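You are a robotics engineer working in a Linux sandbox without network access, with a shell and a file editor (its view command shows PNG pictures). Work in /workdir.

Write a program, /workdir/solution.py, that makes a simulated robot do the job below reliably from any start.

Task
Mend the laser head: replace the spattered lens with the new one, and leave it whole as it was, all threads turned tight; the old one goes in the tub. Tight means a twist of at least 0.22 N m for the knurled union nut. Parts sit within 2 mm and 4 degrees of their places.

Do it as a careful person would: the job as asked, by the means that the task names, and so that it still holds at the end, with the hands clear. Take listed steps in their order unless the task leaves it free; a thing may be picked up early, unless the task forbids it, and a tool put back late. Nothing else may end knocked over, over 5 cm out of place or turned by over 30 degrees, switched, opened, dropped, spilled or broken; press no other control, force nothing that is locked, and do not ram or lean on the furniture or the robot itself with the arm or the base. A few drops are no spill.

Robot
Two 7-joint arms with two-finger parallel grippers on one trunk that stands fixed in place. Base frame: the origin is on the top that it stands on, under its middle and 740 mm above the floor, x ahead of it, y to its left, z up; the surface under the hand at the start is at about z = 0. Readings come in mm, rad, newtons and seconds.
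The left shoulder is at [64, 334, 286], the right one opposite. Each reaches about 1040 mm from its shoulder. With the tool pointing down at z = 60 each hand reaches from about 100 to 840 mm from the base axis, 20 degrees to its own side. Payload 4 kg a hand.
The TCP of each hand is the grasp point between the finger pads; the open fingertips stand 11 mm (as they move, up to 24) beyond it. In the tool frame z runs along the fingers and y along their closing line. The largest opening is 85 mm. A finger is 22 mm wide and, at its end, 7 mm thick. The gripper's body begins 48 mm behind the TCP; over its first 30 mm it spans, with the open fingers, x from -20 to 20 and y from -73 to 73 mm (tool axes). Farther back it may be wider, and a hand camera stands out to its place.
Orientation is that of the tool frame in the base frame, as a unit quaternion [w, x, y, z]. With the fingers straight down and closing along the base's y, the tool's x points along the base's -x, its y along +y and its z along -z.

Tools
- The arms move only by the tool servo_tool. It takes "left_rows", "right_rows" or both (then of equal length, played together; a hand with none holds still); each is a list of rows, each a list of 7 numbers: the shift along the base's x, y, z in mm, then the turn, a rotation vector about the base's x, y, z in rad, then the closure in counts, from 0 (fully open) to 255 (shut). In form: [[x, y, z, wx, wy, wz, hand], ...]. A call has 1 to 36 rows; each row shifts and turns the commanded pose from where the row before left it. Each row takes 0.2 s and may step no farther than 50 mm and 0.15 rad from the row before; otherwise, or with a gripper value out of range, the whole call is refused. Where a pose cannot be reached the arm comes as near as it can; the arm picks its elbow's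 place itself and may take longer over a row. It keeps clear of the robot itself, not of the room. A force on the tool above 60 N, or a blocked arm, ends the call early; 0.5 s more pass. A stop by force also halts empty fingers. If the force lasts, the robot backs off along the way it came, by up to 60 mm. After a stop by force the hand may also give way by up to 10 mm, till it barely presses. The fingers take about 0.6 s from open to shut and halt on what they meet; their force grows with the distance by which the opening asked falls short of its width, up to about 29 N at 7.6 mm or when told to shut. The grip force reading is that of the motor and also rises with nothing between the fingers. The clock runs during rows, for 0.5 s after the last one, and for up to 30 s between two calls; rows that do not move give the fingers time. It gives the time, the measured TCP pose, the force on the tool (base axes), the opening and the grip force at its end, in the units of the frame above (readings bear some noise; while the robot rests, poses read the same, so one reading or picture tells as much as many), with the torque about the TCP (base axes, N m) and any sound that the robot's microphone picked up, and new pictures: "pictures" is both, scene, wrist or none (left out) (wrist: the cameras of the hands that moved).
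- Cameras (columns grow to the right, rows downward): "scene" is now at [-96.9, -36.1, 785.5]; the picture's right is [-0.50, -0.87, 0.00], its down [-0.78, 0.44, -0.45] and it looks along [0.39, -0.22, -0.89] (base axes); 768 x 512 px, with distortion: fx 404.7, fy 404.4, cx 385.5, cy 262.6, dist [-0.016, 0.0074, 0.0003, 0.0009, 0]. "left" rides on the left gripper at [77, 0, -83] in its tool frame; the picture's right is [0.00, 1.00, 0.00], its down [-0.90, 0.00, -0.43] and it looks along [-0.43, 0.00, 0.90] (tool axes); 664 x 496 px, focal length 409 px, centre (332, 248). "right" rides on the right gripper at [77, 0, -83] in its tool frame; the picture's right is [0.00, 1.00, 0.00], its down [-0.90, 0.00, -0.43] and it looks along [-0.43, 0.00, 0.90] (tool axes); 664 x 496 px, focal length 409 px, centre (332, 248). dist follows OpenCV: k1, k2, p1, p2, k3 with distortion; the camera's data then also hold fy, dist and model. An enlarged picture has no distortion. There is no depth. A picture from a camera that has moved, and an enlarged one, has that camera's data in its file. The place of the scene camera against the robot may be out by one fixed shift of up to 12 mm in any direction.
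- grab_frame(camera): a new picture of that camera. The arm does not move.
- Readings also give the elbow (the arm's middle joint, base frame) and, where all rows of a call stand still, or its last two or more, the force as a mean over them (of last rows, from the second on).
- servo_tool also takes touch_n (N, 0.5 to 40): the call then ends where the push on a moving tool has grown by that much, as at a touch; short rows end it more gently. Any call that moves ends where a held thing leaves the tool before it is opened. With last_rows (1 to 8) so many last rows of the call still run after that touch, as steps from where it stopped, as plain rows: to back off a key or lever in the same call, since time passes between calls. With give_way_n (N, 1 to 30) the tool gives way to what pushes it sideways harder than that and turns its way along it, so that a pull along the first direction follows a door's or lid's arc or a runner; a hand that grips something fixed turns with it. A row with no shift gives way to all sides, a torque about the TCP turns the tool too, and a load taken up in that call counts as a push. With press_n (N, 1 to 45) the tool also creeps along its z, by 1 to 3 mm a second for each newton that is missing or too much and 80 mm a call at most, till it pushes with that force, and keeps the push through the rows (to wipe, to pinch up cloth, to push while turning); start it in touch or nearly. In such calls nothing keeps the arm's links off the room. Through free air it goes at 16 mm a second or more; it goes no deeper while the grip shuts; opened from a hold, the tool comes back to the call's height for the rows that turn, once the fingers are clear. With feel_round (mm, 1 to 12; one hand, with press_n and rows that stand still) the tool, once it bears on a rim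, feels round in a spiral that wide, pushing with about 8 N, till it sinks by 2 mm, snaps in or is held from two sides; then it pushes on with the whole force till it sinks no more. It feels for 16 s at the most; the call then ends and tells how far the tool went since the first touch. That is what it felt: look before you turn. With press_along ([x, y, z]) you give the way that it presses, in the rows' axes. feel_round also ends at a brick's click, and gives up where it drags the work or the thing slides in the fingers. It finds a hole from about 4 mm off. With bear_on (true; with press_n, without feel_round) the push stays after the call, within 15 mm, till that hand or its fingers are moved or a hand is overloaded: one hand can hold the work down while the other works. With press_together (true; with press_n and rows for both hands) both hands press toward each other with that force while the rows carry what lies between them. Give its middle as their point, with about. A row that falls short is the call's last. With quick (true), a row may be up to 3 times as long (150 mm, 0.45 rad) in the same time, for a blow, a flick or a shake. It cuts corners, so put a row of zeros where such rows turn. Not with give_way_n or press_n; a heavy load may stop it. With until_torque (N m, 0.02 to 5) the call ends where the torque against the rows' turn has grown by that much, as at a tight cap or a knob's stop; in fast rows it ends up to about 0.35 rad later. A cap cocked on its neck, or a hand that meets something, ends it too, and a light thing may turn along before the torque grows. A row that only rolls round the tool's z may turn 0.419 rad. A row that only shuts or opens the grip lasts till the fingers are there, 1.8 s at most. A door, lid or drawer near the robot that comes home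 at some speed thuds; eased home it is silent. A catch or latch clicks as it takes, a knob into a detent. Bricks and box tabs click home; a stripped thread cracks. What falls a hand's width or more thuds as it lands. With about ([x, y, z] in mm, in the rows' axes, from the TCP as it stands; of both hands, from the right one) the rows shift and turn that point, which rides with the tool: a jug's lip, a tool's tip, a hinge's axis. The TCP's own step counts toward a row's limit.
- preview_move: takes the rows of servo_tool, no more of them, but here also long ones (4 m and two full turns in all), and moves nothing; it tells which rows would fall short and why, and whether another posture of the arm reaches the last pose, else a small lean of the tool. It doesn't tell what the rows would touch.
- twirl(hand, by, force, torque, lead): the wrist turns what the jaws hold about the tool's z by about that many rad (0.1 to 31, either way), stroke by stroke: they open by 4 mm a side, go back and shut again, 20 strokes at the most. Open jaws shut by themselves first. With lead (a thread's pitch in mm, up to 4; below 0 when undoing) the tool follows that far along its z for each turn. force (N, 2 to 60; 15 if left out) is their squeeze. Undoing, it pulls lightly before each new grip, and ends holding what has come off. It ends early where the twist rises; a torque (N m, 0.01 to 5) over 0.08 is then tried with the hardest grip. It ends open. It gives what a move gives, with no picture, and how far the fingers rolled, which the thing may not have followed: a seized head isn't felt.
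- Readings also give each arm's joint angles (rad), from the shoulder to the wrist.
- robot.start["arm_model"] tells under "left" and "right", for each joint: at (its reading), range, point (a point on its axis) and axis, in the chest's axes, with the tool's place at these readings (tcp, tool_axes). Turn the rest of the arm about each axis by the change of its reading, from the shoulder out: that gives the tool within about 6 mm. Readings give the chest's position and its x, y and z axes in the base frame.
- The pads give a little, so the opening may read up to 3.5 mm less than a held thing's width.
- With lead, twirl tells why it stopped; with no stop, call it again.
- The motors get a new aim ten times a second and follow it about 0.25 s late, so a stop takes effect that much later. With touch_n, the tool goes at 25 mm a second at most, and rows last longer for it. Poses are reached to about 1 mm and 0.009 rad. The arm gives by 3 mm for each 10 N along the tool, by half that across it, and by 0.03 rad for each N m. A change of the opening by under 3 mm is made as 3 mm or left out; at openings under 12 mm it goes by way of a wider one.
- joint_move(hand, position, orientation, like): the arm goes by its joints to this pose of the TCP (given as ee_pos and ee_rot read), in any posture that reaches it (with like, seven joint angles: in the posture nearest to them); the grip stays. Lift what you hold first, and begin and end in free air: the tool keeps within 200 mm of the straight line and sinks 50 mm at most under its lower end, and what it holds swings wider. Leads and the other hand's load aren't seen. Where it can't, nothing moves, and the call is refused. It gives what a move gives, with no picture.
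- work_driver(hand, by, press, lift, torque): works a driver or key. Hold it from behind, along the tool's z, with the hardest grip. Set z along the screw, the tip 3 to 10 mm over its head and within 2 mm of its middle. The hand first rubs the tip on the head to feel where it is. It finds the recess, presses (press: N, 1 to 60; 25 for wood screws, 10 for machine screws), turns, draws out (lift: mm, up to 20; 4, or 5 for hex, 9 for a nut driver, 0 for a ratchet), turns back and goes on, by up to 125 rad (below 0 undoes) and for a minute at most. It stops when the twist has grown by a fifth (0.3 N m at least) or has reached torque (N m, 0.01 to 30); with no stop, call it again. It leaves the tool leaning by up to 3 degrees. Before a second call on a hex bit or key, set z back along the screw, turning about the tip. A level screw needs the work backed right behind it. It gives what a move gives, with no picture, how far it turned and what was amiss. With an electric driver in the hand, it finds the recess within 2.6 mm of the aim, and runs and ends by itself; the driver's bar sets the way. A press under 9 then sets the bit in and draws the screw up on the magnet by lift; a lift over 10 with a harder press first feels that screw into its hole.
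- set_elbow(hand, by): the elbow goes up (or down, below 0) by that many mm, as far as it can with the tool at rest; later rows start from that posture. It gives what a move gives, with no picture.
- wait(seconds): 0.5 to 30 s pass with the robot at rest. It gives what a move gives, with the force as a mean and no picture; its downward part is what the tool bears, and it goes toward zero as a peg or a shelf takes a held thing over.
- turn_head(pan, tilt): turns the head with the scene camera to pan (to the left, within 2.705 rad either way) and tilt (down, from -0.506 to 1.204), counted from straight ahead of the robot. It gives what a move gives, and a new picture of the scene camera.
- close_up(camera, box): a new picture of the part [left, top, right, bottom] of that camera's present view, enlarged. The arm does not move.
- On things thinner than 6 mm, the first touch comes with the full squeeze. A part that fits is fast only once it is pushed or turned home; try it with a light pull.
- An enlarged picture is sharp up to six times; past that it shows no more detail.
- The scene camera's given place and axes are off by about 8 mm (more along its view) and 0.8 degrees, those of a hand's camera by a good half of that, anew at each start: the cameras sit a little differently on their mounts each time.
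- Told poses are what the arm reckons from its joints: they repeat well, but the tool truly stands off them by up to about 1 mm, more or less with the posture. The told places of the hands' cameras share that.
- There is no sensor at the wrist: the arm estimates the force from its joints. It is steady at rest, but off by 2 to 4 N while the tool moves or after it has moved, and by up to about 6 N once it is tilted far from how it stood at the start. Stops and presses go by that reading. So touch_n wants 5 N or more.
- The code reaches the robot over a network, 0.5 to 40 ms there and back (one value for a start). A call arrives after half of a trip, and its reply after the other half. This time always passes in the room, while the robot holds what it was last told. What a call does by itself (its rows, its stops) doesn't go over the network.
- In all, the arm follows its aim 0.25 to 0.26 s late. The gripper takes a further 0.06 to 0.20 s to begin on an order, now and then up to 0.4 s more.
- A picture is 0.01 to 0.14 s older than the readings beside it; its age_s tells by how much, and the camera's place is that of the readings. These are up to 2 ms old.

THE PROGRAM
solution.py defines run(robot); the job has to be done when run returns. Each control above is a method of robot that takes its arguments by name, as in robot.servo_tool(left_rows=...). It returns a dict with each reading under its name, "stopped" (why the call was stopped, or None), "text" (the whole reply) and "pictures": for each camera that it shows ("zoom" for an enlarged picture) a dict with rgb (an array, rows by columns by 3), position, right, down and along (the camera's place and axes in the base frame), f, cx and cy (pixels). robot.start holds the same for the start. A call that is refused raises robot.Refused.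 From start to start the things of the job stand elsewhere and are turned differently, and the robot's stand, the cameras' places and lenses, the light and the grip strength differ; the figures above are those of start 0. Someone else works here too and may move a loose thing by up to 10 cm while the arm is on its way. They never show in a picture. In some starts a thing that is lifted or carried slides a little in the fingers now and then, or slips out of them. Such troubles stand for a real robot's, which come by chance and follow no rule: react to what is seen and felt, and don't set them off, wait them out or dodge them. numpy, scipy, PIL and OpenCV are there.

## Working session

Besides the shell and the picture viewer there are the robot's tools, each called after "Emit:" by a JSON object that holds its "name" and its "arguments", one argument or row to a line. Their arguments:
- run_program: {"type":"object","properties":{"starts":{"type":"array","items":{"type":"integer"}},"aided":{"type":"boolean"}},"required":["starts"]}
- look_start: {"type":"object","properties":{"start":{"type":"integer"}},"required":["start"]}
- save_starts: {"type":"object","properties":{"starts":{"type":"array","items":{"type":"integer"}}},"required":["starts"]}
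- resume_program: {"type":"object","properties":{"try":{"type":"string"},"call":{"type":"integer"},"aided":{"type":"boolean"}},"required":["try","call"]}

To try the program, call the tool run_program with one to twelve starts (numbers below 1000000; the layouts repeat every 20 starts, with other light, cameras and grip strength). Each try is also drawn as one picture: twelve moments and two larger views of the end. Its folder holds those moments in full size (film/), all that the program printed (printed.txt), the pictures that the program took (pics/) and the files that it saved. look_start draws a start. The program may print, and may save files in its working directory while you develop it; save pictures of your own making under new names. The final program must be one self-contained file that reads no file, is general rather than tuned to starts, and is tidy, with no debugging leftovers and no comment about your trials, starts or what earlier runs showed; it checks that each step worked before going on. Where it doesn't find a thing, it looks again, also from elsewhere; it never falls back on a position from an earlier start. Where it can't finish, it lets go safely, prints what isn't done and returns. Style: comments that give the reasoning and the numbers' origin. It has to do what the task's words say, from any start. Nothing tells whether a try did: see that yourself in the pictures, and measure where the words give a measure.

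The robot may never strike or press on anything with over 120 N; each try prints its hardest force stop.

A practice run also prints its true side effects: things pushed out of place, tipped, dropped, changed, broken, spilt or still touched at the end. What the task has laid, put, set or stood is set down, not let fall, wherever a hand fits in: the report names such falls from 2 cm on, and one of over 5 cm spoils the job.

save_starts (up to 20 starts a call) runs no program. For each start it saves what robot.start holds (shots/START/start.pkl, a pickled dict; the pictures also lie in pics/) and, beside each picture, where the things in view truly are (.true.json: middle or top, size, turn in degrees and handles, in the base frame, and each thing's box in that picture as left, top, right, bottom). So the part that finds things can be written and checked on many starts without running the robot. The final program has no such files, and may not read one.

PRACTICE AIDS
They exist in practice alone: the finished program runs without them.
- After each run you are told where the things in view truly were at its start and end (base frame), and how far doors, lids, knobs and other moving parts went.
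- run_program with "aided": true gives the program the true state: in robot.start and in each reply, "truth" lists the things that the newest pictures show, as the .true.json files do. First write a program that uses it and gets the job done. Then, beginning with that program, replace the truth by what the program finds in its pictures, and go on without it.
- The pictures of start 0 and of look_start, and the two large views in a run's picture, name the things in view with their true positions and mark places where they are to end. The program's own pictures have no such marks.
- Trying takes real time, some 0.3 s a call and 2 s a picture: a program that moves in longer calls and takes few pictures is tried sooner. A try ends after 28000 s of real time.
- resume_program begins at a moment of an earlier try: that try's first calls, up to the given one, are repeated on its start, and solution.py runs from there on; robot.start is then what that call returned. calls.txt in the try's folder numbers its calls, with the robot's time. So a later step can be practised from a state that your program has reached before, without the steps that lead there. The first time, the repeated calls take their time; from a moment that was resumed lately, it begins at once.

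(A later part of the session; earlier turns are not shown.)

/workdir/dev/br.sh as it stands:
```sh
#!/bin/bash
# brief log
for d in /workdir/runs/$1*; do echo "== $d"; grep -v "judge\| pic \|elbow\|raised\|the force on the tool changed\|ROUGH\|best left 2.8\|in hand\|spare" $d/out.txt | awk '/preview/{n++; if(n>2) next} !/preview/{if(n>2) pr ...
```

```bash
cd /workdir; ls runs | grep 045; dev/br.sh 045_start7 170 | grep -v "   q\|best \|SEE\|GRIP\|tub (" | sed -n 1,220p
```

```text
045_start0
045_start1
045_start10
045_start11
045_start2
045_start3
045_start4
045_start5
045_start6
045_start7
045_start8
045_start9
== /workdir/runs/045_start7
  44.6 #30 calib left [ -2.02   4.13 -11.07] [-5.61 -3.75 -3.3 ] [224.92 100.6    0.  ] 0.3 0.8
  44.6 #30 leaflet 166 94 -5.0
  44.6 #30 FIRST new lens c [87.57 59.21  6.26] tilt 0.76 sure 0.93 ERR [-0.4  0.2 -1.7] true tilt 0
  93.8 #57 calib right [-0.24 -2.45  2.78] [-10.72  10.02   5.42] [225.35 100.22   0.  ] 0.5 0.82
  93.8 #57 STEP load None ['spattered lens', 'nozzle', 'union nut'] []
 111.7 #65 close [229.4  93.  126.7] 53.5 [ 0.8 -0.9  0.5] [ 0.2  -0.21  0.1 ]
 133.2 #74 tip [225.1 100.1 143.8] [-0.4 -0.4  1.3]
 137.2 #79 close [224.9 100.5 144.1] 53.1 [-0.7 -1.9  0.2] [ 0.14 -0.07 -0.01]
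 156.0 #85 close [224.3 100.3 144.1] 53.5 [ 0.8 -0.5  1.2] [-0.14  0.23  0.01]
 174.3 #91 close [224.5 100.5 144.2] 54.0 [-0.6 -0.1  2.7] [ 0.1  -0.09  0.05]
 192.9 #97 close [224.8 100.3 144.3] 54.0 [-0.3 -1.2 -0.2] [-0.03 -0.05 -0.04]
 211.7 #103 close [224.1 100.6 143.9] 53.1 [-1.1  1.8  0.7] [-0.39 -0.21  0.04]
 230.2 #109 close [224.7 100.5 144.5] 53.1 [ 0.4 -0.1 -0.1] [-0.1   0.08  0.03]
 248.8 #115 close [224.7 100.9 144.8] 54.0 [1.  0.9 0.2] [-0.19  0.12 -0.11]
 249.7 #116 pull 3.0 [ 0.5  0.5 -1. ] 54.0
 255.6 #121 STEP load union nut ['spattered lens', 'nozzle'] []
 258.9 #124     heard: thud
 261.5 #125 MOVED knurled union nut [382. -66.  24.] [371. -63.  18.] 180 hand [314.6 -19.2 262.1]
 261.5 #126 ROUND dropped union nut at [314.91 -19.11 219.65] -> [371. -63.  18.] 180
 261.5 #126 SLIP the union nut slipped out of the fingers [314.91 -19.11 219.65]
 261.5 #126 STEP load None ['spattered lens', 'nozzle'] ['union nut']
 278.5 #138 INSPECT union nut c [371.14 -62.32  17.62] tilt 178.35 sure 0.7 ERR [ 0.1  0.7 -0.4] true tilt 180
 278.5 #138 STEP load None ['spattered lens', 'nozzle'] []
 292.8 #146 STEP load nozzle ['spattered lens'] []
 296.0 #149     heard: thud
 298.5 #151 ROUND dropped nozzle at [ 271.93 -153.89  145.25] -> [208. -79.  33.] 71
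 298.5 #151 SLIP the nozzle slipped out of the fingers [ 271.93 -153.89  145.25]
 301.8 #153 STEP load None ['spattered lens'] ['nozzle']
 335.9 #174 INSPECT nozzle c [207.17 -78.95  32.88] tilt 72.07 sure 0.59 ERR [-0.8  0.1 -0.1] true tilt 71
 335.9 #174 STEP load None ['spattered lens'] []
 353.6 #182 STEP load spattered lens [] []
 355.9 #186 SETBACK there is no way to set the spattered lens down
 357.7 #187 STEP load spattered lens [] []
 359.1 #191 SETBACK there is no way to set the spattered lens down
 360.8 #192 STEP load spattered lens [] []
 362.3 #194     heard: thud
 364.8 #196 ROUND dropped spattered lens at [227.02 -85.37 139.45] -> [ 243. -112.   22.] 90
 364.8 #196 SLIP the spattered lens slipped out of the fingers [227.02 -85.37 139.45]
 368.1 #198 STEP load None [] ['spattered lens']
 380.8 #210 INSPECT spattered lens c [ 242.54 -111.68   23.41] tilt 91.14 sure 0.93 ERR [-0.5  0.3  1.4] true tilt 90
 380.8 #210 STEP load None [] []
 396.9 #220 STEP load new lens [] []
 404.7 #226 ROUND dropped new lens at [101.08  55.29 182.96] -> [101.  55.   8.] 0
 404.7 #226 SLIP the new lens slipped out of the fingers [101.08  55.29 182.96]
 404.7 #226 STEP load None [] ['new lens']
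 423.6 #240 INSPECT new lens c [100.95  55.54   8.12] tilt 0.12 sure 0.95 ERR [-0.1  0.5  0.1] true tilt 0
 423.6 #240 STEP load None [] []
 454.4 #253 STEP load new lens [] []
 469.3 #263 set down new lens [ 284. -214.    0.] [-0.  0.  1.] -0.24
 471.6 #266 STEP load None [] []
 482.7 #275 STEP load new lens [] []
 492.4 #284 on head new lens 0.49 [ 0.6  0.4 -0.2]
 494.6 #288 head [224.71 100.58  -0.  ] 0.84
 494.6 #288 STEP load None ['new lens'] []
 508.7 #298 STEP load nozzle ['new lens'] []
 525.5 #308 set down nozzle [ 308. -278.    0.] [0. 0. 1.] 13.1
 528.1 #311 SETBACK the nozzle is not where it should be
 531.5 #313 STEP load None ['new lens'] ['nozzle', 'nozzle']
 531.5 #314    preview: left hand would fall short: row 2, 3, 4, 5, 6 (row 2: joint 4 at its end (1 is at the shoulder); short by 59.0 mm and 0.14 rad; another post
 531.5 #315    preview: left hand would fall short: row 2, 3, 4 (row 2: joint 4 at its end (1 is at the shoulder); short by 26.0 mm and 0.052 rad; another posture o
 586.0 #342 INSPECT nozzle c [ 305.33 -273.87   41.91] tilt 0.67 sure 0.66 ERR [-0.7  0.1 -0.1] true tilt 0
 586.0 #342 STEP load None ['new lens'] []
 605.3 #352 STEP load nozzle ['new lens'] []
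 615.2 #361 on head nozzle 0.06 [-0.3 -0.8 -2.3]
 617.8 #365 head [225.14 100.25  -0.  ] 0.84
 617.8 #365 STEP load None ['new lens', 'nozzle'] []
 631.8 #373 SETBACK the fingers met something on their way to the union nut
 636.2 #376 STEP load None ['new lens', 'nozzle'] []
 648.7 #383 drag union nut False [55.  0.  0.] [371.  -62.8  29.6] [-0.1  1.  -0.4] True
 652.0 #384 MOVED knurled union nut [371. -63.  17.] [424. -63.  17.] 180 hand [371.  -62.8  29.6]
 652.0 #384 dragged [426.5 -63.4  29.5] [-0.3  0.6  4.8] 14.1
 653.5 #386 SETBACK no grip had room at the union nut
 658.9 #389 STEP load None ['new lens', 'nozzle'] ['union nut']
 675.0 #401 INSPECT union nut c [425.55 -61.79  17.87] tilt 179.65 sure 0.7
 675.0 #401 STEP load None ['new lens', 'nozzle'] []
 691.1 #407 drag union nut False [-25.   0.   0.] [425.5 -62.   29.2] [-0.9  1.4 -0.4] True
 693.0 #408 MOVED knurled union nut [426. -62.  17.] [405. -63.  17.] 180 hand [425.5 -62.   29.2]
 693.0 #408 dragged [404.2 -63.1  29.5] [2.6 1.4 5.5] 14.5
 694.4 #410 SETBACK no grip had room at the union nut
 697.5 #412 MOVED knurled union nut [402. -63.  18.] [401. -62.  57.] 178 hand [400.8 -61.8  55. ]
 697.5 #412 STEP load None ['new lens', 'nozzle'] ['union nut']
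 698.9 #413 MOVED knurled union nut [401. -62.  57.] [ 429. -119.   27.] 90 hand [400.6 -61.8  94.6]
 701.8 #415 MOVED knurled union nut [ 426. -124.   27.] [ 418. -141.   27.] 90 hand [400.5 -61.6  94.8]
 716.8 #425 INSPECT union nut c [ 417.33 -140.11   28.47] tilt 89.86 sure 0.83 ERR [-0.7  0.9  1.5] true tilt 90
 716.8 #425 STEP load None ['new lens', 'nozzle'] []
 743.9 #434 drag union nut False [47.63 27.5   0.  ] [ 433.5 -142.8   78.6] [0.5 1.  3. ] True
 747.2 #435 dragged [ 480.7 -115.9   66.2] [0.7 1.2 2.3] 13.7
 748.7 #437 SETBACK no grip had room at the union nut
 751.9 #439 STEP load None ['new lens', 'nozzle'] ['union nut']
 776.4 #453 INSPECT union nut c [ 417.32 -140.62   27.24] tilt 90.28 sure 0.76 ERR [0.3 0.4 0.2] true tilt 90
 776.4 #453 STEP load None ['new lens', 'nozzle'] []
 795.4 #460 drag union nut False [47.63 27.5   0.  ] [ 420.7 -135.6   79.8] [ 2.6  0.7 -0.3] True
 798.8 #461 MOVED knurled union nut [ 417. -141.   27.] [ 430. -122.   27.] 90 hand [ 420.7 -135.6   79.8]
 798.8 #461 dragged [ 468.7 -106.9   68.2] [1.2 1.3 0.1] 14.1
 800.2 #463 SETBACK no grip had room at the union nut
 803.5 #465 STEP load None ['new lens', 'nozzle'] ['union nut']
 804.9 #467    preview: left hand would fall short: row 2 (row 2: joint 6 at its end (1 is at the shoulder); short by 11.0 mm and 0.0 rad; another posture of the ar
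 804.9 #468    preview: left hand would fall short: row 2 (row 2: joint 6 at its end (1 is at the shoulder); short by 11.0 mm and 0.0 rad; another posture of the ar
   ( 6 previews)
 835.6 #488 INSPECT union nut c [ 430.49 -121.71   26.87] tilt 90.19 sure 0.79 ERR [ 0.5  0.3 -0.1] true tilt 90
 835.6 #488 STEP load None ['new lens', 'nozzle'] []
 852.1 #494 drag union nut False [55.  0.  0.] [ 436.6 -123.3   78.2] [-0.4  1.7  0.4] True
 855.4 #495 MOVED knurled union nut [ 430. -122.   27.] [ 456. -118.   32.] 59 hand [ 436.6 -123.3   78.2]
 855.4 #495 dragged [ 491.7 -123.    69.1] [1.  1.9 1.7] 13.7
 857.0 #497 MOVED knurled union nut [ 456. -118.   32.] [460. -96.  27.] 90 hand [ 491.2 -123.2   69.2]
 857.0 #497 SETBACK no grip had room at the union nut
 857.9 #498 MOVED knurled union nut [460. -96.  27.] [465. -91.  27.] 90 hand [ 491.1 -123.8   98.8]
 860.2 #499 STEP load None ['new lens', 'nozzle'] ['union nut']
 891.5 #515 INSPECT union nut c [465.82 -90.89  28.24] tilt 89.58 sure 0.82 ERR [0.8 0.1 1.2] true tilt 90
 891.5 #515 STEP load None ['new lens', 'nozzle'] []
 915.4 #528 STEP load union nut ['new lens', 'nozzle'] []
 930.5 #538 set down union nut [ 292.61 -229.23   26.7 ] [-0.49  0.87  0.  ] 0.38
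 932.7 #541 STEP load None ['new lens', 'nozzle'] []
 953.3 #553 STEP load union nut ['new lens', 'nozzle'] []
 960.3 #557    preview: left hand would fall short: row 3 (row 3: the arm would meet the robot's body; short by 18.0 mm and 0.175 rad; another posture of the arm re
 960.3 #558    preview: left hand would fall short: row 3 (row 3: the arm would meet the robot's body; short by 12.0 mm and 0.122 rad; another posture of the arm re
 962.2 #560    stopped: stopped in row 6 (left hand): the held thing left the tool; the commanded pose is now the measured one
 962.2 #560 SLIP the union nut slipped out of the fingers [ 282.35 -176.38  146.56]
 965.6 #562 STEP load None ['new lens', 'nozzle'] ['union nut']
 978.5 #572    preview: left hand would fall short: row 4, 5, 6 (row 4: joint 7 at its end (1 is at the shoulder); short by 0.0 mm and 0.227 rad; another posture of
 978.5 #573    preview: left hand would fall short: row 4, 5, 6 (row 4: joint 6, 7 at its end (1 is at the shoulder); short by 0.0 mm and 0.244 rad; another posture
   ( 8 previews)
 983.8 #583 INSPECT union nut c [ 217.76 -241.58   27.38] tilt 90.72 sure 0.83 ERR [-0.2 -0.6  0.4] true tilt 90
 983.8 #583 STEP load None ['new lens', 'nozzle'] []
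 999.6 #594 STEP load union nut ['new lens', 'nozzle'] []
1018.6 #605 set down union nut [ 323.09 -286.86   26.7 ] [-0.86  0.51 -0.  ] 0.38
1020.9 #608 STEP load None ['new lens', 'nozzle'] []
1022.0 #610    preview: left hand would fall short: row 5, 6, 7, 8, 9, 10 (row 5: joint 7 at its end (1 is at the shoulder); short by 1.0 mm and 0.244 rad; another 
1022.0 #611    preview: left hand would fall short: row 5, 6, 7, 8, 9, 10 (row 5: joint 7 at its end (1 is at the shoulder); short by 1.0 mm and 0.297 rad; another 
   ( 4 previews)
1030.9 #622 STEP load union nut ['new lens', 'nozzle'] []
1045.7 #632 set down union nut [ 316.95 -293.04   26.7 ] [-0.51  0.86  0.  ] 0.77
1047.9 #635 STEP load None ['new lens', 'nozzle'] []
1057.8 #645 STEP load union nut ['new lens', 'nozzle'] []
1073.9 #655 set down union nut [359.5  -50.01  26.7 ] [-1.  0.  0.] 0.17
1076.2 #658 STEP load None ['new lens', 'nozzle'] []
1077.2 #660    preview: left hand would fall short: row 6, 7, 8 (row 6: joint 7 at its end (1 is at the shoulder); short by 1.0 mm and 0.646 rad; another posture of
1077.2 #661    preview: left hand would fall short: row 6, 7, 8 (row 6: joint 6, 7 at its end (1 is at the shoulder); short by 2.0 mm and 0.663 rad; another posture
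   ( 4 previews)
1085.8 #672 STEP load union nut ['new lens', 'nozzle'] []
1099.3 #682 set down union nut [ 323.27 -286.56   26.7 ] [-0.87  0.49  0.  ] 0.67
1101.8 #685 STEP load None ['new lens', 'nozzle'] []
1103.0 #687    preview: left hand would fall short: row 5, 6, 7, 8, 9, 10 (row 5: joint 7 at its end (1 is at the shoulder); short by 1.0 mm and 0.244 rad; another 
1103.0 #688    preview: left hand would fall short: row 5, 6, 7, 8, 9, 10 (row 5: joint 7 at its end (1 is at the shoulder); short by 1.0 mm and 0.279 rad; another 
   ( 8 previews)
1112.2 #703 STEP load union nut ['new lens', 'nozzle'] []
1112.2 #706    preview: left hand would fall short: row 5, 6, 7, 8, 9, 10 (row 5: joint 7 at its end (1 is at the shoulder); short by 2.0 mm and 0.175 rad; another 
1112.2 #707    preview: left hand would fall short: row 5, 6, 7, 8, 9, 10 (row 5: joint 7 at its end (1 is at the shoulder); short by 2.0 mm and 0.209 rad; another 
   ( 4 previews)
1128.7 #717 set down union nut [110. -74.   0.] [ 0. -0.  1.] 0.39
1131.2 #720 STEP load None ['new lens', 'nozzle'] []
1142.6 #730 STEP load union nut ['new lens', 'nozzle'] []
1163.6 #741 on head union nut 0.57 [ 1.  -0.1  0.1]
1165.8 #744 STEP load None ['new lens', 'nozzle', 'union nut'] []
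1174.5 #749 tip [225.6 100.2 144. ] [0.1 1.4 0.4]
1178.5 #754 close [225.2 100.2 146. ] 54.0 [2.4 0.7 0.4] [-0.06 -0.02  0.04]
1185.7 #755 MOVED laser head leaflet [427. 223. 133.] [422. 210. 133.] 0 hand [225.2 100.2 146. ]
1185.7 #755    stopped: stopped in row 31 (left hand): the arm was blocked (upper arm on something outside); the commanded pose is now the measured one
1185.7 #755 stroke True 22.48 [ 0.14  0.02 -0.04] [-4.3  3.1 -2.9]
1195.8 #760 close [224.7 100.7 145.6] 53.5 [ 0.2  1.  -0.7] [-0.17  0.24  0.13]
1202.3 #761 MOVED laser head leaflet [426. 214. 133.] [422. 204. 133.] 0 hand [224.7 100.7 145.6]
1202.3 #761 SETBACK the left arm did not get where it should
1207.2 #764 STEP load None ['new lens', 'nozzle', 'union nut'] []
1209.0 #767    preview: left hand would fall short: row 1 (row 1: joint 6, 7 at its end (1 is at the shoulder); short by 28.0 mm and 0.0 rad; another posture of the
1209.0 #768    preview: left hand would fall short: row 1 (row 1: joint 6, 7 at its end (1 is at the shoulder); short by 53.0 mm and 0.0 rad; another posture of the
   ( 4 previews)
1209.0 #770 SETBACK the left arm finds no way there
1212.0 #773 STEP load None ['new lens', 'nozzle', 'union nut'] []
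1214.0 #776    preview: left hand would fall short: row 1 (row 1: joint 6, 7 at its end (1 is at the shoulder); short by 13.0 mm and 0.0 rad; another posture of the
1214.0 #777    preview: left hand would fall short: row 1 (row 1: joint 6, 7 at its end (1 is at the shoulder); short by 37.0 mm and 0.0 rad; another posture of the
   ( 4 previews)
1214.0 #779 SETBACK the left arm finds no way there
1217.8 #782 STEP load None ['new lens', 'nozzle', 'union nut'] []
1219.6 #785    preview: left hand would fall short: row 1 (row 1: joint 6, 7 at its end (1 is at the shoulder); short by 18.0 mm and 0.0 rad; another posture of the
1219.6 #786    preview: left hand would fall short: row 1 (row 1: joint 6, 7 at its end (1 is at the shoulder); short by 44.0 mm and 0.0 rad; another posture of the
   ( 4 previews)
1219.6 #788 SETBACK the left arm finds no way there
1221.5 #791    preview: left hand would fall short: row 1 (row 1: joint 6, 7 at its end (1 is at the shoulder); short by 18.0 mm and 0.0 rad; another posture of the
1221.5 #792    preview: left hand would fall short: row 1 (row 1: joint 6, 7 at its end (1 is at the shoulder); short by 44.0 mm and 0.0 rad; another posture of the
   ( 4 previews)
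1240.5 #796 STEP load None ['new lens', 'nozzle', 'union nut'] []
1251.4 #801 tip [224.9  99.9 143.8] [-1.2  1.2  0.5]
1255.4 #806 close [225.2 100.8 144.9] 53.5 [-2.1  1.3  0.5] [-0.04 -0.15 -0.01]
1263.0 #807 stroke False 21.66 [ 0.04 -0.06  0.02] [-1.   0.5  0.4]
1273.8 #812 close [224.9 100.4 145.4] 54.0 [-0.9  0.4 -0.8] [ 0.11 -0.01  0.1 ]
1281.3 #813 stroke False 16.86 [-0.11  0.    0.11] [-1.   1.  -1.1]
1292.2 #818 close [224.9 100.2 145.7] 54.0 [-1.7  1.3 -1.2] [-0.15  0.09  0.03]
1300.1 #819 stroke False 12.06 [-0.1  -0.1   0.07] [-1.   1.2 -0.9]
1311.2 #824 close [224.9 100.3 144.9] 53.1 [-2.6  2.1 -0.9] [-0.18  0.11  0.02]
1316.3 #825    stopped: stopped in row 19 (left hand): the torque grew by the amount asked; the commanded pose is now the measured one
1316.3 #825 stroke True 9.61 [-0.03  0.05 -0.31] [-0.1  1.2 -0.9]
1324.2 #830 close [225.  100.2 146.2] 52.5 [-0.3  1.2  1.9] [-0.08 -0.18  0.14]
1325.1 #831    stopped: stopped in row 2 (left hand): the torque grew by the amount asked; the commanded pose is now the measured one
1325.1 #831 stroke True 9.55 [ 0.03  0.03 -0.15] [ 0.3  0.2 -0.7]
1329.8 #836 close [225.  100.  146.7] 51.7 [-0.3  2.   2.5] [-0.29  0.03  0.02]
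1330.6 #837    stopped: stopped in row 2 (left hand): the torque grew by the amount asked; the commanded pose is now the measured one
1330.6 #837 stroke True 9.55 [-0.2  -0.08 -0.04] [ 0.5  1.4 -0.6]
1335.4 #842 close [225.  100.  146.8] 51.7 [-0.5  1.6  3.1] [-0.09 -0.03  0.06]
1336.2 #843    stopped: stopped in row 2 (left hand): the torque grew by the amount asked; the commanded pose is now the measured one
1336.2 #843 stroke True 9.54 [ 0.16  0.02 -0.2 ] [ 0.4 -0.2  1.1]
1340.2 #848 close [225.   99.9 146.6] 51.7 [-0.7  0.3  3.3] [0.13 0.   0.06]
1341.0 #849    stopped: stopped in row 2 (left hand): the torque grew by the amount asked; the commanded pose is now the measured one
1341.0 #849 stroke True 9.54 [ 0.03 -0.19 -0.15] [-1.6  0.   0. ]
1345.9 #854 close [224.8 100.  146.9] 51.7 [-2.1 -0.8  2.9] [-0.04 -0.12  0.07]
1346.8 #855    stopped: stopped in row 2 (left hand): the torque grew by the amount asked; the commanded pose is now the measured one
1346.8 #855 stroke True 9.53 [ 0.1   0.13 -0.2 ] [ 0.4 -1.5 -0.6]
1351.7 #860 close [224.8  99.6 146.9] 51.7 [-0.5  1.2  3.7] [-0.06  0.09 -0.05]
1352.5 #861    stopped: stopped in row 2 (left hand): the torque grew by the amount asked; the commanded pose is now the measured one
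1352.5 #861 stroke True 9.52 [ 0.04  0.1  -0.21] [0.2 0.3 1.2]
1357.2 #866 close [225.  100.6 146.9] 51.7 [-0.6  1.5  3.8] [-0.07  0.16 -0.01]
1358.0 #867    stopped: stopped in row 2 (left hand): the torque grew by the amount asked; the commanded pose is now the measured one
1358.0 #867 stroke True 9.52 [-0.15 -0.11 -0.07] [-1.6  1.   1.3]
1362.7 #872 close [225.  100.7 146.7] 51.7 [-0.4  1.6  3.4] [-0.01  0.04  0.05]
1363.5 #873    stopped: stopped in row 2 (left hand): the torque grew by the amount asked; the commanded pose is now the measured one
1363.5 #873 stroke True 9.51 [-0.2   0.01 -0.24] [-0.3  0.5  0.4]
1376.7 #882 close [229.5  92.4 127.7] 53.5 [-0.8 -0.8  0.6] [0.01 0.08 0.2 ]
1379.5 #885 close [229.   92.  127.5] 53.1 [2.1 0.2 1.3] [0.18 0.1  0.13]
1382.3 #888 close [228.4  92.1 127.2] 53.1 [-0.8 -0.3 -0.5] [0.07 0.16 0.19]
1384.6 #890 twists [0.12 0.67 0.82] [-0.1 -0.2 -2.5]
```

```bash
cd /workdir; dev/br.sh 045_start7 170 | grep -v "   q\|best \|SEE\|GRIP\|preview" | sed -n '/^1384.6/,$p' | head -80; ls runs/045_start7
```

```text
1384.6 #890 twists [0.12 0.67 0.82] [-0.1 -0.2 -2.5]
1386.9 #893 STEP load None ['new lens', 'nozzle', 'union nut'] []
1400.8 #900 drag spattered lens False [-17.68  17.68   0.  ] [ 241.9 -111.7   61.8] [0.9 1.1 0. ] True
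1402.7 #901 MOVED spattered lens [ 242. -112.   22.] [ 234. -104.   23.] 120 hand [ 241.9 -111.7   61.8]
1402.7 #901 dragged [226.2 -95.2  65. ] [-0.2  1.1  8.2] 13.7
1404.1 #903 MOVED spattered lens [ 234. -104.   23.] [229. -88.  12.] 180 hand [226.2 -95.3  65. ]
1404.1 #903 SETBACK no grip had room at the spattered lens
1407.2 #905 STEP load None ['new lens', 'nozzle', 'union nut'] ['spattered lens']
1426.1 #921 INSPECT spattered lens none
1461.7 #942 INSPECT spattered lens none
1514.9 #974 INSPECT spattered lens none
1684.1 #1082 TROUBLE the spattered lens was not found Traceback (most recent call last):
  File "solution.py", line 1772, in run
    job.work()
    ~~~~~~~~^^
  File "solution.py", line 1717, in work
    if self.step():
       ~~~~~~~~~^^
  File "solution.py", line 1833, in step
    return _step(self)
  File "solution.py", line 1677, in step
    self.search(doubted[0])
    ~~~~~~~~~~~^^^^^^^^^^^^
  File "solution.py", line 1164, in search
    raise Trouble(f"the {part.name} was not found")
<run_path>.Trouble: the spattered lens was not found

1690.0 #1084 DONE ['the spattered lens is not set down in the tub']
calls.txt
film
film.png
log.pkl
out.txt
pics
printed.txt
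solution.py
state.pkl
```

```bash
cd /workdir; cat /tmp/t_lean3.py /tmp/t_cov2.py /tmp/t_park.py; cat dev/pp.py
```

```text
exec(open('/workdir/dev/vt.py').read())
import time
def state(run,call=None):
    with open('/workdir/runs/%s/state.pkl'%run,'rb') as f:
        sts=[]
        while True:
            try: sts.append(pickle.load(f))
            except EOFError: break
    return sts
def mk(sign):
    a=Arm.__new__(Arm); a.side='left'; a.sign=sign; a.shoulder=SHOULDER*[1,sign,1]; a.load=None; return a
def bench_of(st):
    global from_above
    b=Bench.__new__(Bench); bare=np.unpackbits(st['bench']['bare'])[:GRID[...,0].size].reshape(GRID.shape[:2])>0
    keep=from_above; from_above=lambda *a:bare; b.__init__([0],st['bench']['head']); from_above=keep; b.tub=st['bench']['tub']; return b
if __name__=='__main__':
  for run in sys.argv[1:]:
    st=state(run)[-1]; P=parts(); job=Job.__new__(Job); job.arms=[mk(1),mk(-1)]; job.shunned=[]; job.old=P['spattered lens']; job.parts=list(P.values()); job.bench=bench_of(st); job.arm=job.arms[0]
    room=job.room(); print(run,job.bench.head)
    if run=='024_start3':
        a=job.arms[0]; z=unit([-.75,-.43,-.51]); p=np.array([156.,-75,52]); ax=tool_axes(a.bearing(p,tool_axes(0,z))-1.91,z)
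        print(' 038 case',room.clearance(a.elbow_points(p-45*z,ax)),(a.elbow_points(p-45*z,ax)[::24]).round())
    got=[]; job.set_down=lambda f:got.extend(f); job.park()
    print('  spots',[(round(c),*s[:2].astype(int).tolist()) for c,s in got])
    for name in ('new lens','nozzle','union nut'):
        part=P[name]; out=[]
        for arm in job.arms:
            job.arm=arm; row=[]
            for l in (-part.lean,0.6,MOST_LEAN):
                pose=part.shape.resting(np.zeros(3),UP); _,place,axes=next(job.grasps(part,pose,[l]))
                arm.load=part; arm.grip=pose.seen_from(place,axes)
                ch=[(0,*job.holding_at(part.shape.resting(s,UP),tool_axes(h))) for c,s in got for h in AROUND[::2]]
                row.append(len(job.ranked(arm,ch,room,part.width+12,45.0)))
            out.append(row); arm.load=None
        print('   ',name,out)
src=open('/tmp/t_cov.py').read().split('rng=np')[0]; exec(src)
rng=np.random.default_rng(1); import collections
def touching(n,k):
    part=P[n]; a=rng.uniform(-1.9,1.9); h=rng.uniform(0,6.28); axis=UP if k==0 else part.lying(h)
    for r in np.arange(40,130,1.):
        pose=part.shape.resting(np.array([r*np.cos(a),r*np.sin(a),0]),axis); pts=part.shape.points(pose,4)
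        if not (pts[:,2]+0.5<base[cells(pts)]).any(): return (n,r*np.cos(a),r*np.sin(a),k,h)
for n in ('new lens','nozzle','union nut'):
    for k in (0,1):
        R=[one(touching(n,k)) for _ in range(24)]; R=[r for r in R if r]
        print(n,k,dict(collections.Counter(g for a,g in R)),[(int(a[1]),int(a[2])) for a,g in R if g=='X'])
__name__='x'
exec(open('/tmp/t_lean3.py').read())
import glob,re,os
runs={}
for f in sorted(glob.glob('/workdir/runs/*/state.pkl')):
    r=f.split('/')[-2]; s=int(r.split('start')[1])%20
    if len(state(r))>3 and state(r)[0]['call']<70 and state(r)[0]['call']>40: runs[s]=r
ims=[]
for s in sorted(runs):
    st=state(runs[s])[0]; P=parts(); job=Job.__new__(Job); job.arms=[mk(1),mk(-1)]; job.shunned=[]; job.old=P['spattered lens']; job.parts=list(P.values()); job.bench=bench_of(st); job.arm=job.arms[0]
    for n,(pose,seated) in st['parts'].items(): P[n].pose=pose and Pose(*pose)
    chosen=[]
    for name in ('union nut','nozzle'):
        part=P[name]; got=[]; job.set_down=lambda f:got.extend(f); job.arm.load=part; job.park(); job.arm.load=None
        part.pose=Pose(got[0][1],UP); chosen.append(got[0][1][:2].astype(int).tolist())
    print(s,job.bench.head[:2].round(),chosen)
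    h=job.room().heights; im=np.dstack([np.clip(h*3,0,255),job.bench.bare*90+np.clip(h,0,160),np.clip(h,0,255)]).astype(np.uint8)
    for c in chosen: cv2.circle(im,tuple(int(v) for v in cells(np.array(c))[::-1]),8,(255,255,0),-1)
    im=np.ascontiguousarray(im[::-1,::-1]); cv2.putText(im,str(s),(10,30),0,1,(255,255,255),2); ims.append(im)
sheet(ims,4)
# sheet of a try's own pictures: pp.py RUN first last [cols]
import sys,glob,os,cv2,numpy as np,json
run,a,b=sys.argv[1],int(sys.argv[2]),int(sys.argv[3]); c=int(sys.argv[4]) if len(sys.argv)>4 else 5
fs=[f for f in sorted(glob.glob(f'/workdir/runs/{run}/pics/*.png')) if a<=int(os.path.basename(f).split('_')[0])<=b]
ims=[]
for f in fs:
    im=cv2.resize(cv2.imread(f),(1600//c,1200//c),interpolation=cv2.INTER_AREA); j=json.load(open(f[:-4]+'.json')) if os.path.exists(f[:-4]+'.json') else {}
    cv2.putText(im,os.path.basename(f)[:-4]+' '+str(np.round(j.get('position',j.get('pos',0))).astype(int)),(3,14),0,0.45,(0,255,255),1); ims.append(im)
while len(ims)%c: ims.append(0*ims[0])
cv2.imwrite('/tmp/a.png',np.vstack([np.hstack(ims[i:i+c]) for i in range(0,len(ims),c)]))
```

```bash
cd /workdir; grep -n "#9[0-7][0-9] " runs/045_start7/out.txt | grep -v "preview\|  q" | cut -c1-170 | head -90; python3 dev/pp.py 045_start7 903 945 4
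```

```text
1284:1400.8 #900    stopped: stopped in row 17 (left hand): the force on the tool changed by as much as was asked; the commanded pose now lies on the row's line, as far 
1285:1400.8 #900 drag spattered lens False [-17.68  17.68   0.  ] [ 241.9 -111.7   61.8] [0.9 1.1 0. ] True
1286:1402.7 #901 MOVED spattered lens [ 242. -112.   22.] [ 234. -104.   23.] 120 hand [ 241.9 -111.7   61.8]
1287:1402.7 #901 dragged [226.2 -95.2  65. ] [-0.2  1.1  8.2] 13.7
1288:1404.1 #903 MOVED spattered lens [ 234. -104.   23.] [229. -88.  12.] 180 hand [226.2 -95.3  65. ]
1289:1404.1 #903 SETBACK no grip had room at the spattered lens
1290:1407.2 #905 STEP load None ['new lens', 'nozzle', 'union nut'] ['spattered lens']
1291:1408.4 #907 best left 2.8 [ 242.54 -111.68  300.  ] 0.8 [ 0.  0. -1.] 1
1292:1410.9 #909 pic 156 search
1293:1410.9 #909 judge spattered lens [229.91 -87.09   0.  ] -> [226.75 -85.26  -0.13] tilt 12.82 1.0 0.82
1294:1410.9 #909 judge spattered lens [227.06 -85.7   12.46] -> [226.37 -85.72   3.02] tilt 19.27 1.0 0.86
1295:1410.9 #909 ROUGH spattered lens c [228.45 -87.06  10.1 ] tilt 19.27 sure 0.86 ERR [-0.5  0.9 -1.9] true tilt 180
1296:1412.2 #911 best left 2.8 [228.45 -87.06 130.  ] 0.8 [ 0.  0. -1.] 1
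1297:1414.0 #913 pic 157 close_view
1298:1414.0 #913 judge spattered lens [228.64 -88.04   0.  ] -> [228.59 -87.73   3.27] tilt 0.35 0.73 0.73
1299:1414.0 #913 judge spattered lens [234.67 -84.6   12.46] -> [232.08 -85.18  11.86] tilt 40.04 0.42 0.42
1300:1414.0 #913 judge spattered lens [231.8  -83.83  12.46] -> [228.33 -82.6    8.78] tilt 48.89 0.55 0.55
1301:1414.0 #913 judge spattered lens [228.93 -84.6   12.46] -> [225.28 -84.82   8.81] tilt 46.68 0.6 0.6
1302:1414.0 #913 judge spattered lens [226.83 -86.7   12.46] -> [223.31 -85.14   3.11] tilt 30.03 0.87 0.87
1303:1414.0 #913 judge spattered lens [226.06 -89.57  12.46] -> [224.27 -87.03   9.28] tilt 47.55 0.59 0.59
1304:1414.0 #913 judge spattered lens [226.83 -92.44  12.46] -> [224.1  -90.66   9.5 ] tilt 51.5 0.51 0.51
1305:1414.0 #913 judge spattered lens [228.93 -94.54  12.46] -> [227.94 -92.05  11.37] tilt 41.42 0.43 0.43
1306:1415.9 #915 best left 2.8 [228.45 -87.06 130.  ] -0.8 [ 0.  0. -1.] 1
1307:1419.3 #917 pic 158 close_view
1308:1419.3 #917 judge spattered lens [231.42 -85.73   0.  ] -> [231.72 -83.84  -0.88] tilt 12.21 0.89 0.89
1309:1419.3 #917 judge spattered lens [234.63 -85.99  12.46] -> [234.65 -80.43   4.53] tilt 41.15 0.62 0.62
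1310:1419.3 #917 judge spattered lens [229.66 -83.12  12.46] -> [231.8  -81.28  -0.26] tilt 29.07 0.65 0.65
1311:1419.3 #917 judge spattered lens [226.79 -83.89  12.46] -> [231.35 -79.33  -5.81] tilt 28.28 0.69 0.69
1312:1419.3 #917 judge spattered lens [224.69 -85.99  12.46] -> [230.53 -79.72  -6.55] tilt 26.18 0.64 0.64
1313:1419.3 #917 judge spattered lens [232.53 -83.89  12.46] -> [233.69 -79.78   5.54] tilt 42.69 0.58 0.58
1314:1419.3 #917 judge spattered lens [234.63 -91.73  12.46] -> [235.59 -82.23  -6.7 ] tilt 24.17 0.69 0.69
1315:1419.3 #917 judge spattered lens [235.4  -88.86  12.46] -> [235.67 -81.59  -6.27] tilt 28.0 0.71 0.71
1316:1419.3 #917 judge spattered lens [226.37 -85.72   3.02] -> [224.22 -85.72   2.01] tilt 21.39 0.76 0.76
1317:1419.3 #917 judge spattered lens [226.37 -85.72   3.02] -> [231.6  -83.5   -1.07] tilt 12.87 0.92 0.89
1318:1419.3 #917 judge spattered lens [223.31 -85.14   3.11] -> [223.79 -85.54   5.78] tilt 29.53 0.75 0.75
1319:1419.3 #917 judge spattered lens [223.31 -85.14   3.11] -> [231.24 -80.11  -7.7 ] tilt 19.75 0.69 0.69
1320:1419.3 #917 judge spattered lens [228.59 -87.73   3.27] -> [228.58 -87.74   3.29] tilt 0.29 0.74 0.74
1321:1419.3 #917 judge spattered lens [228.59 -87.73   3.27] -> [231.76 -83.7   -0.99] tilt 12.69 0.92 0.89
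1322:1419.3 #917 judge spattered lens [231.72 -83.84  -0.88] -> [228.6  -87.73   3.28] tilt 0.38 0.73 0.73
1323:1419.3 #917 judge spattered lens [231.72 -83.84  -0.88] -> [231.2  -83.99  -0.49] tilt 10.98 0.81 0.81
1324:1419.3 #917 judge spattered lens [235.67 -81.59  -6.27] -> [228.6  -87.7    3.27] tilt 0.42 0.73 0.73
1325:1419.3 #917 judge spattered lens [235.67 -81.59  -6.27] -> [234.54 -82.24  -3.68] tilt 21.7 0.79 0.79
1326:1422.9 #918 elbow left 86.51 [225.1 159.8 634. ]
1327:1422.9 #919 best left 4.3 [228.45 -87.06 130.  ] -2.3 [ 0.  0. -1.] 1
1328:1426.1 #921 pic 159 close_view
1329:1426.1 #921 judge spattered lens [233.94 -88.57   0.  ] -> [233.83 -89.75  -1.12] tilt 11.59 0.76 0.76
1330:1426.1 #921 judge spattered lens [233.38 -82.1   12.46] -> [238.82 -88.67  -8.27] tilt 27.42 0.69 0.69
1331:1426.1 #921 judge spattered lens [235.48 -84.2   12.46] -> [239.29 -89.27  -7.45] tilt 31.47 0.63 0.63
1332:1426.1 #921 judge spattered lens [227.64 -92.04  12.46] -> [235.49 -93.86  -7.73] tilt 26.81 0.61 0.61
1333:1426.1 #921 judge spattered lens [230.51 -92.81  12.46] -> [237.   -93.79  -7.77] tilt 27.88 0.71 0.71
1334:1426.1 #921 judge spattered lens [233.38 -92.04  12.46] -> [235.71 -92.05  -1.49] tilt 29.74 0.64 0.64
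1335:1426.1 #921 judge spattered lens [235.48 -89.94  12.46] -> [238.21 -91.56   3.01] tilt 37.49 0.54 0.54
1336:1426.1 #921 judge spattered lens [236.25 -87.07  12.46] -> [238.32 -91.37   3.24] tilt 38.13 0.56 0.56
1337:1426.1 #921 judge spattered lens [226.37 -85.72   3.02] -> [224.22 -85.72   2.01] tilt 21.39 0.76 0.76
1338:1426.1 #921 judge spattered lens [226.37 -85.72   3.02] -> [231.6  -83.5   -1.07] tilt 12.87 0.92 0.89
1339:1426.1 #921 judge spattered lens [226.37 -85.72   3.02] -> [233.7  -89.28  -7.53] tilt 20.09 0.58 0.58
1340:1426.1 #921 judge spattered lens [223.31 -85.14   3.11] -> [223.79 -85.54   5.78] tilt 29.53 0.75 0.75
1341:1426.1 #921 judge spattered lens [223.31 -85.14   3.11] -> [231.24 -80.11  -7.7 ] tilt 19.75 0.69 0.69
1342:1426.1 #921 judge spattered lens [223.31 -85.14   3.11] -> [233.97 -89.51  -8.3 ] tilt 19.38 0.57 0.57
1343:1426.1 #921 judge spattered lens [228.59 -87.73   3.27] -> [228.58 -87.74   3.29] tilt 0.29 0.74 0.74
1344:1426.1 #921 judge spattered lens [228.59 -87.73   3.27] -> [231.76 -83.7   -0.99] tilt 12.69 0.92 0.89
1345:1426.1 #921 judge spattered lens [228.59 -87.73   3.27] -> [234.61 -89.73  -2.01] tilt 13.34 0.88 0.88
1346:1426.1 #921 judge spattered lens [231.72 -83.84  -0.88] -> [228.6  -87.73   3.28] tilt 0.38 0.73 0.73
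1347:1426.1 #921 judge spattered lens [231.72 -83.84  -0.88] -> [231.2  -83.99  -0.49] tilt 10.98 0.81 0.81
1348:1426.1 #921 judge spattered lens [231.72 -83.84  -0.88] -> [234.56 -89.7   -1.88] tilt 13.28 0.9 0.88
1349:1426.1 #921 judge spattered lens [235.67 -81.59  -6.27] -> [228.6  -87.7    3.27] tilt 0.42 0.73 0.73
1350:1426.1 #921 judge spattered lens [235.67 -81.59  -6.27] -> [234.54 -82.24  -3.68] tilt 21.7 0.79 0.79
1351:1426.1 #921 judge spattered lens [235.67 -81.59  -6.27] -> [237.56 -89.46  -4.84] tilt 21.33 0.81 0.81
1352:1426.1 #921 judge spattered lens [233.83 -89.75  -1.12] -> [228.58 -87.74   3.28] tilt 0.29 0.74 0.74
1353:1426.1 #921 judge spattered lens [233.83 -89.75  -1.12] -> [231.8  -83.84  -0.91] tilt 12.29 0.9 0.88
1354:1426.1 #921 judge spattered lens [233.83 -89.75  -1.12] -> [234.02 -89.73  -1.43] tilt 11.76 0.8 0.8
1355:1426.1 #921 judge spattered lens [237.   -93.79  -7.77] -> [228.49 -87.87   3.2 ] tilt 0.42 0.72 0.72
1356:1426.1 #921 judge spattered lens [237.   -93.79  -7.77] -> [231.79 -86.92  -0.49] tilt 6.53 0.47 0.47
1357:1426.1 #921 judge spattered lens [237.   -93.79  -7.77] -> [236.21 -92.55  -4.57] tilt 22.58 0.73 0.73
1358:1426.1 #921 INSPECT spattered lens none
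1359:1431.6 #922 elbow left 155.24 [293.  174.2 600.1]
1360:1433.9 #923    raised [163.1 139.1 645.9] [ 0.05 -0.14 -0.7 ]
1361:1433.9 #924 best left 2.8 [ 242.54 -111.68  300.  ] -0.8 [ 0.  0. -1.] 1
1362:1437.1 #926 pic 160 search
1363:1437.1 #926 judge spattered lens [229.3  -89.34  17.95] -> [232.65 -79.27   0.31] tilt 76.5 0.54 0.33
1364:1437.1 #926 judge spattered lens [227.37 -88.54  17.95] -> [231.22 -78.42  -0.78] tilt 76.24 0.54 0.35
1365:1437.1 #926 ROUGH spattered lens c [229.23 -85.43   1.  ] tilt 76.24 sure 0.35 ERR [  0.2   2.6 -11. ] true tilt 180
1366:1438.5 #928 best left 4.3 [ 242.54 -111.68  300.  ] -2.3 [ 0.  0. -1.] 1
1367:1441.8 #930 pic 161 search
1368:1441.8 #930 judge spattered lens [210.39 -83.36  17.95] -> [222.12 -86.23   8.76] tilt 109.74 0.44 0.36
1369:1441.8 #930 judge spattered lens [225.84 -87.5   17.95] -> [236.94 -90.1    2.35] tilt 76.07 0.53 0.26
1370:1441.8 #930 judge spattered lens [244.18 -93.82  17.95] -> [238.9  -90.43  -1.92] tilt 66.24 0.63 0.36
1371:1441.8 #930 judge spattered lens [229.52 -87.75  17.95] -> [226.34 -85.6    1.5 ] tilt 116.91 0.61 0.43
1372:1441.8 #930 ROUGH spattered lens c [232.22 -88.79  -1.89] tilt 116.91 sure 0.43 ERR [  3.2  -0.8 -13.9] true tilt 180
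1373:1443.8 #932 best left 2.8 [232.22 -88.79 130.  ] 0.8 [ 0.  0. -1.] 1
```

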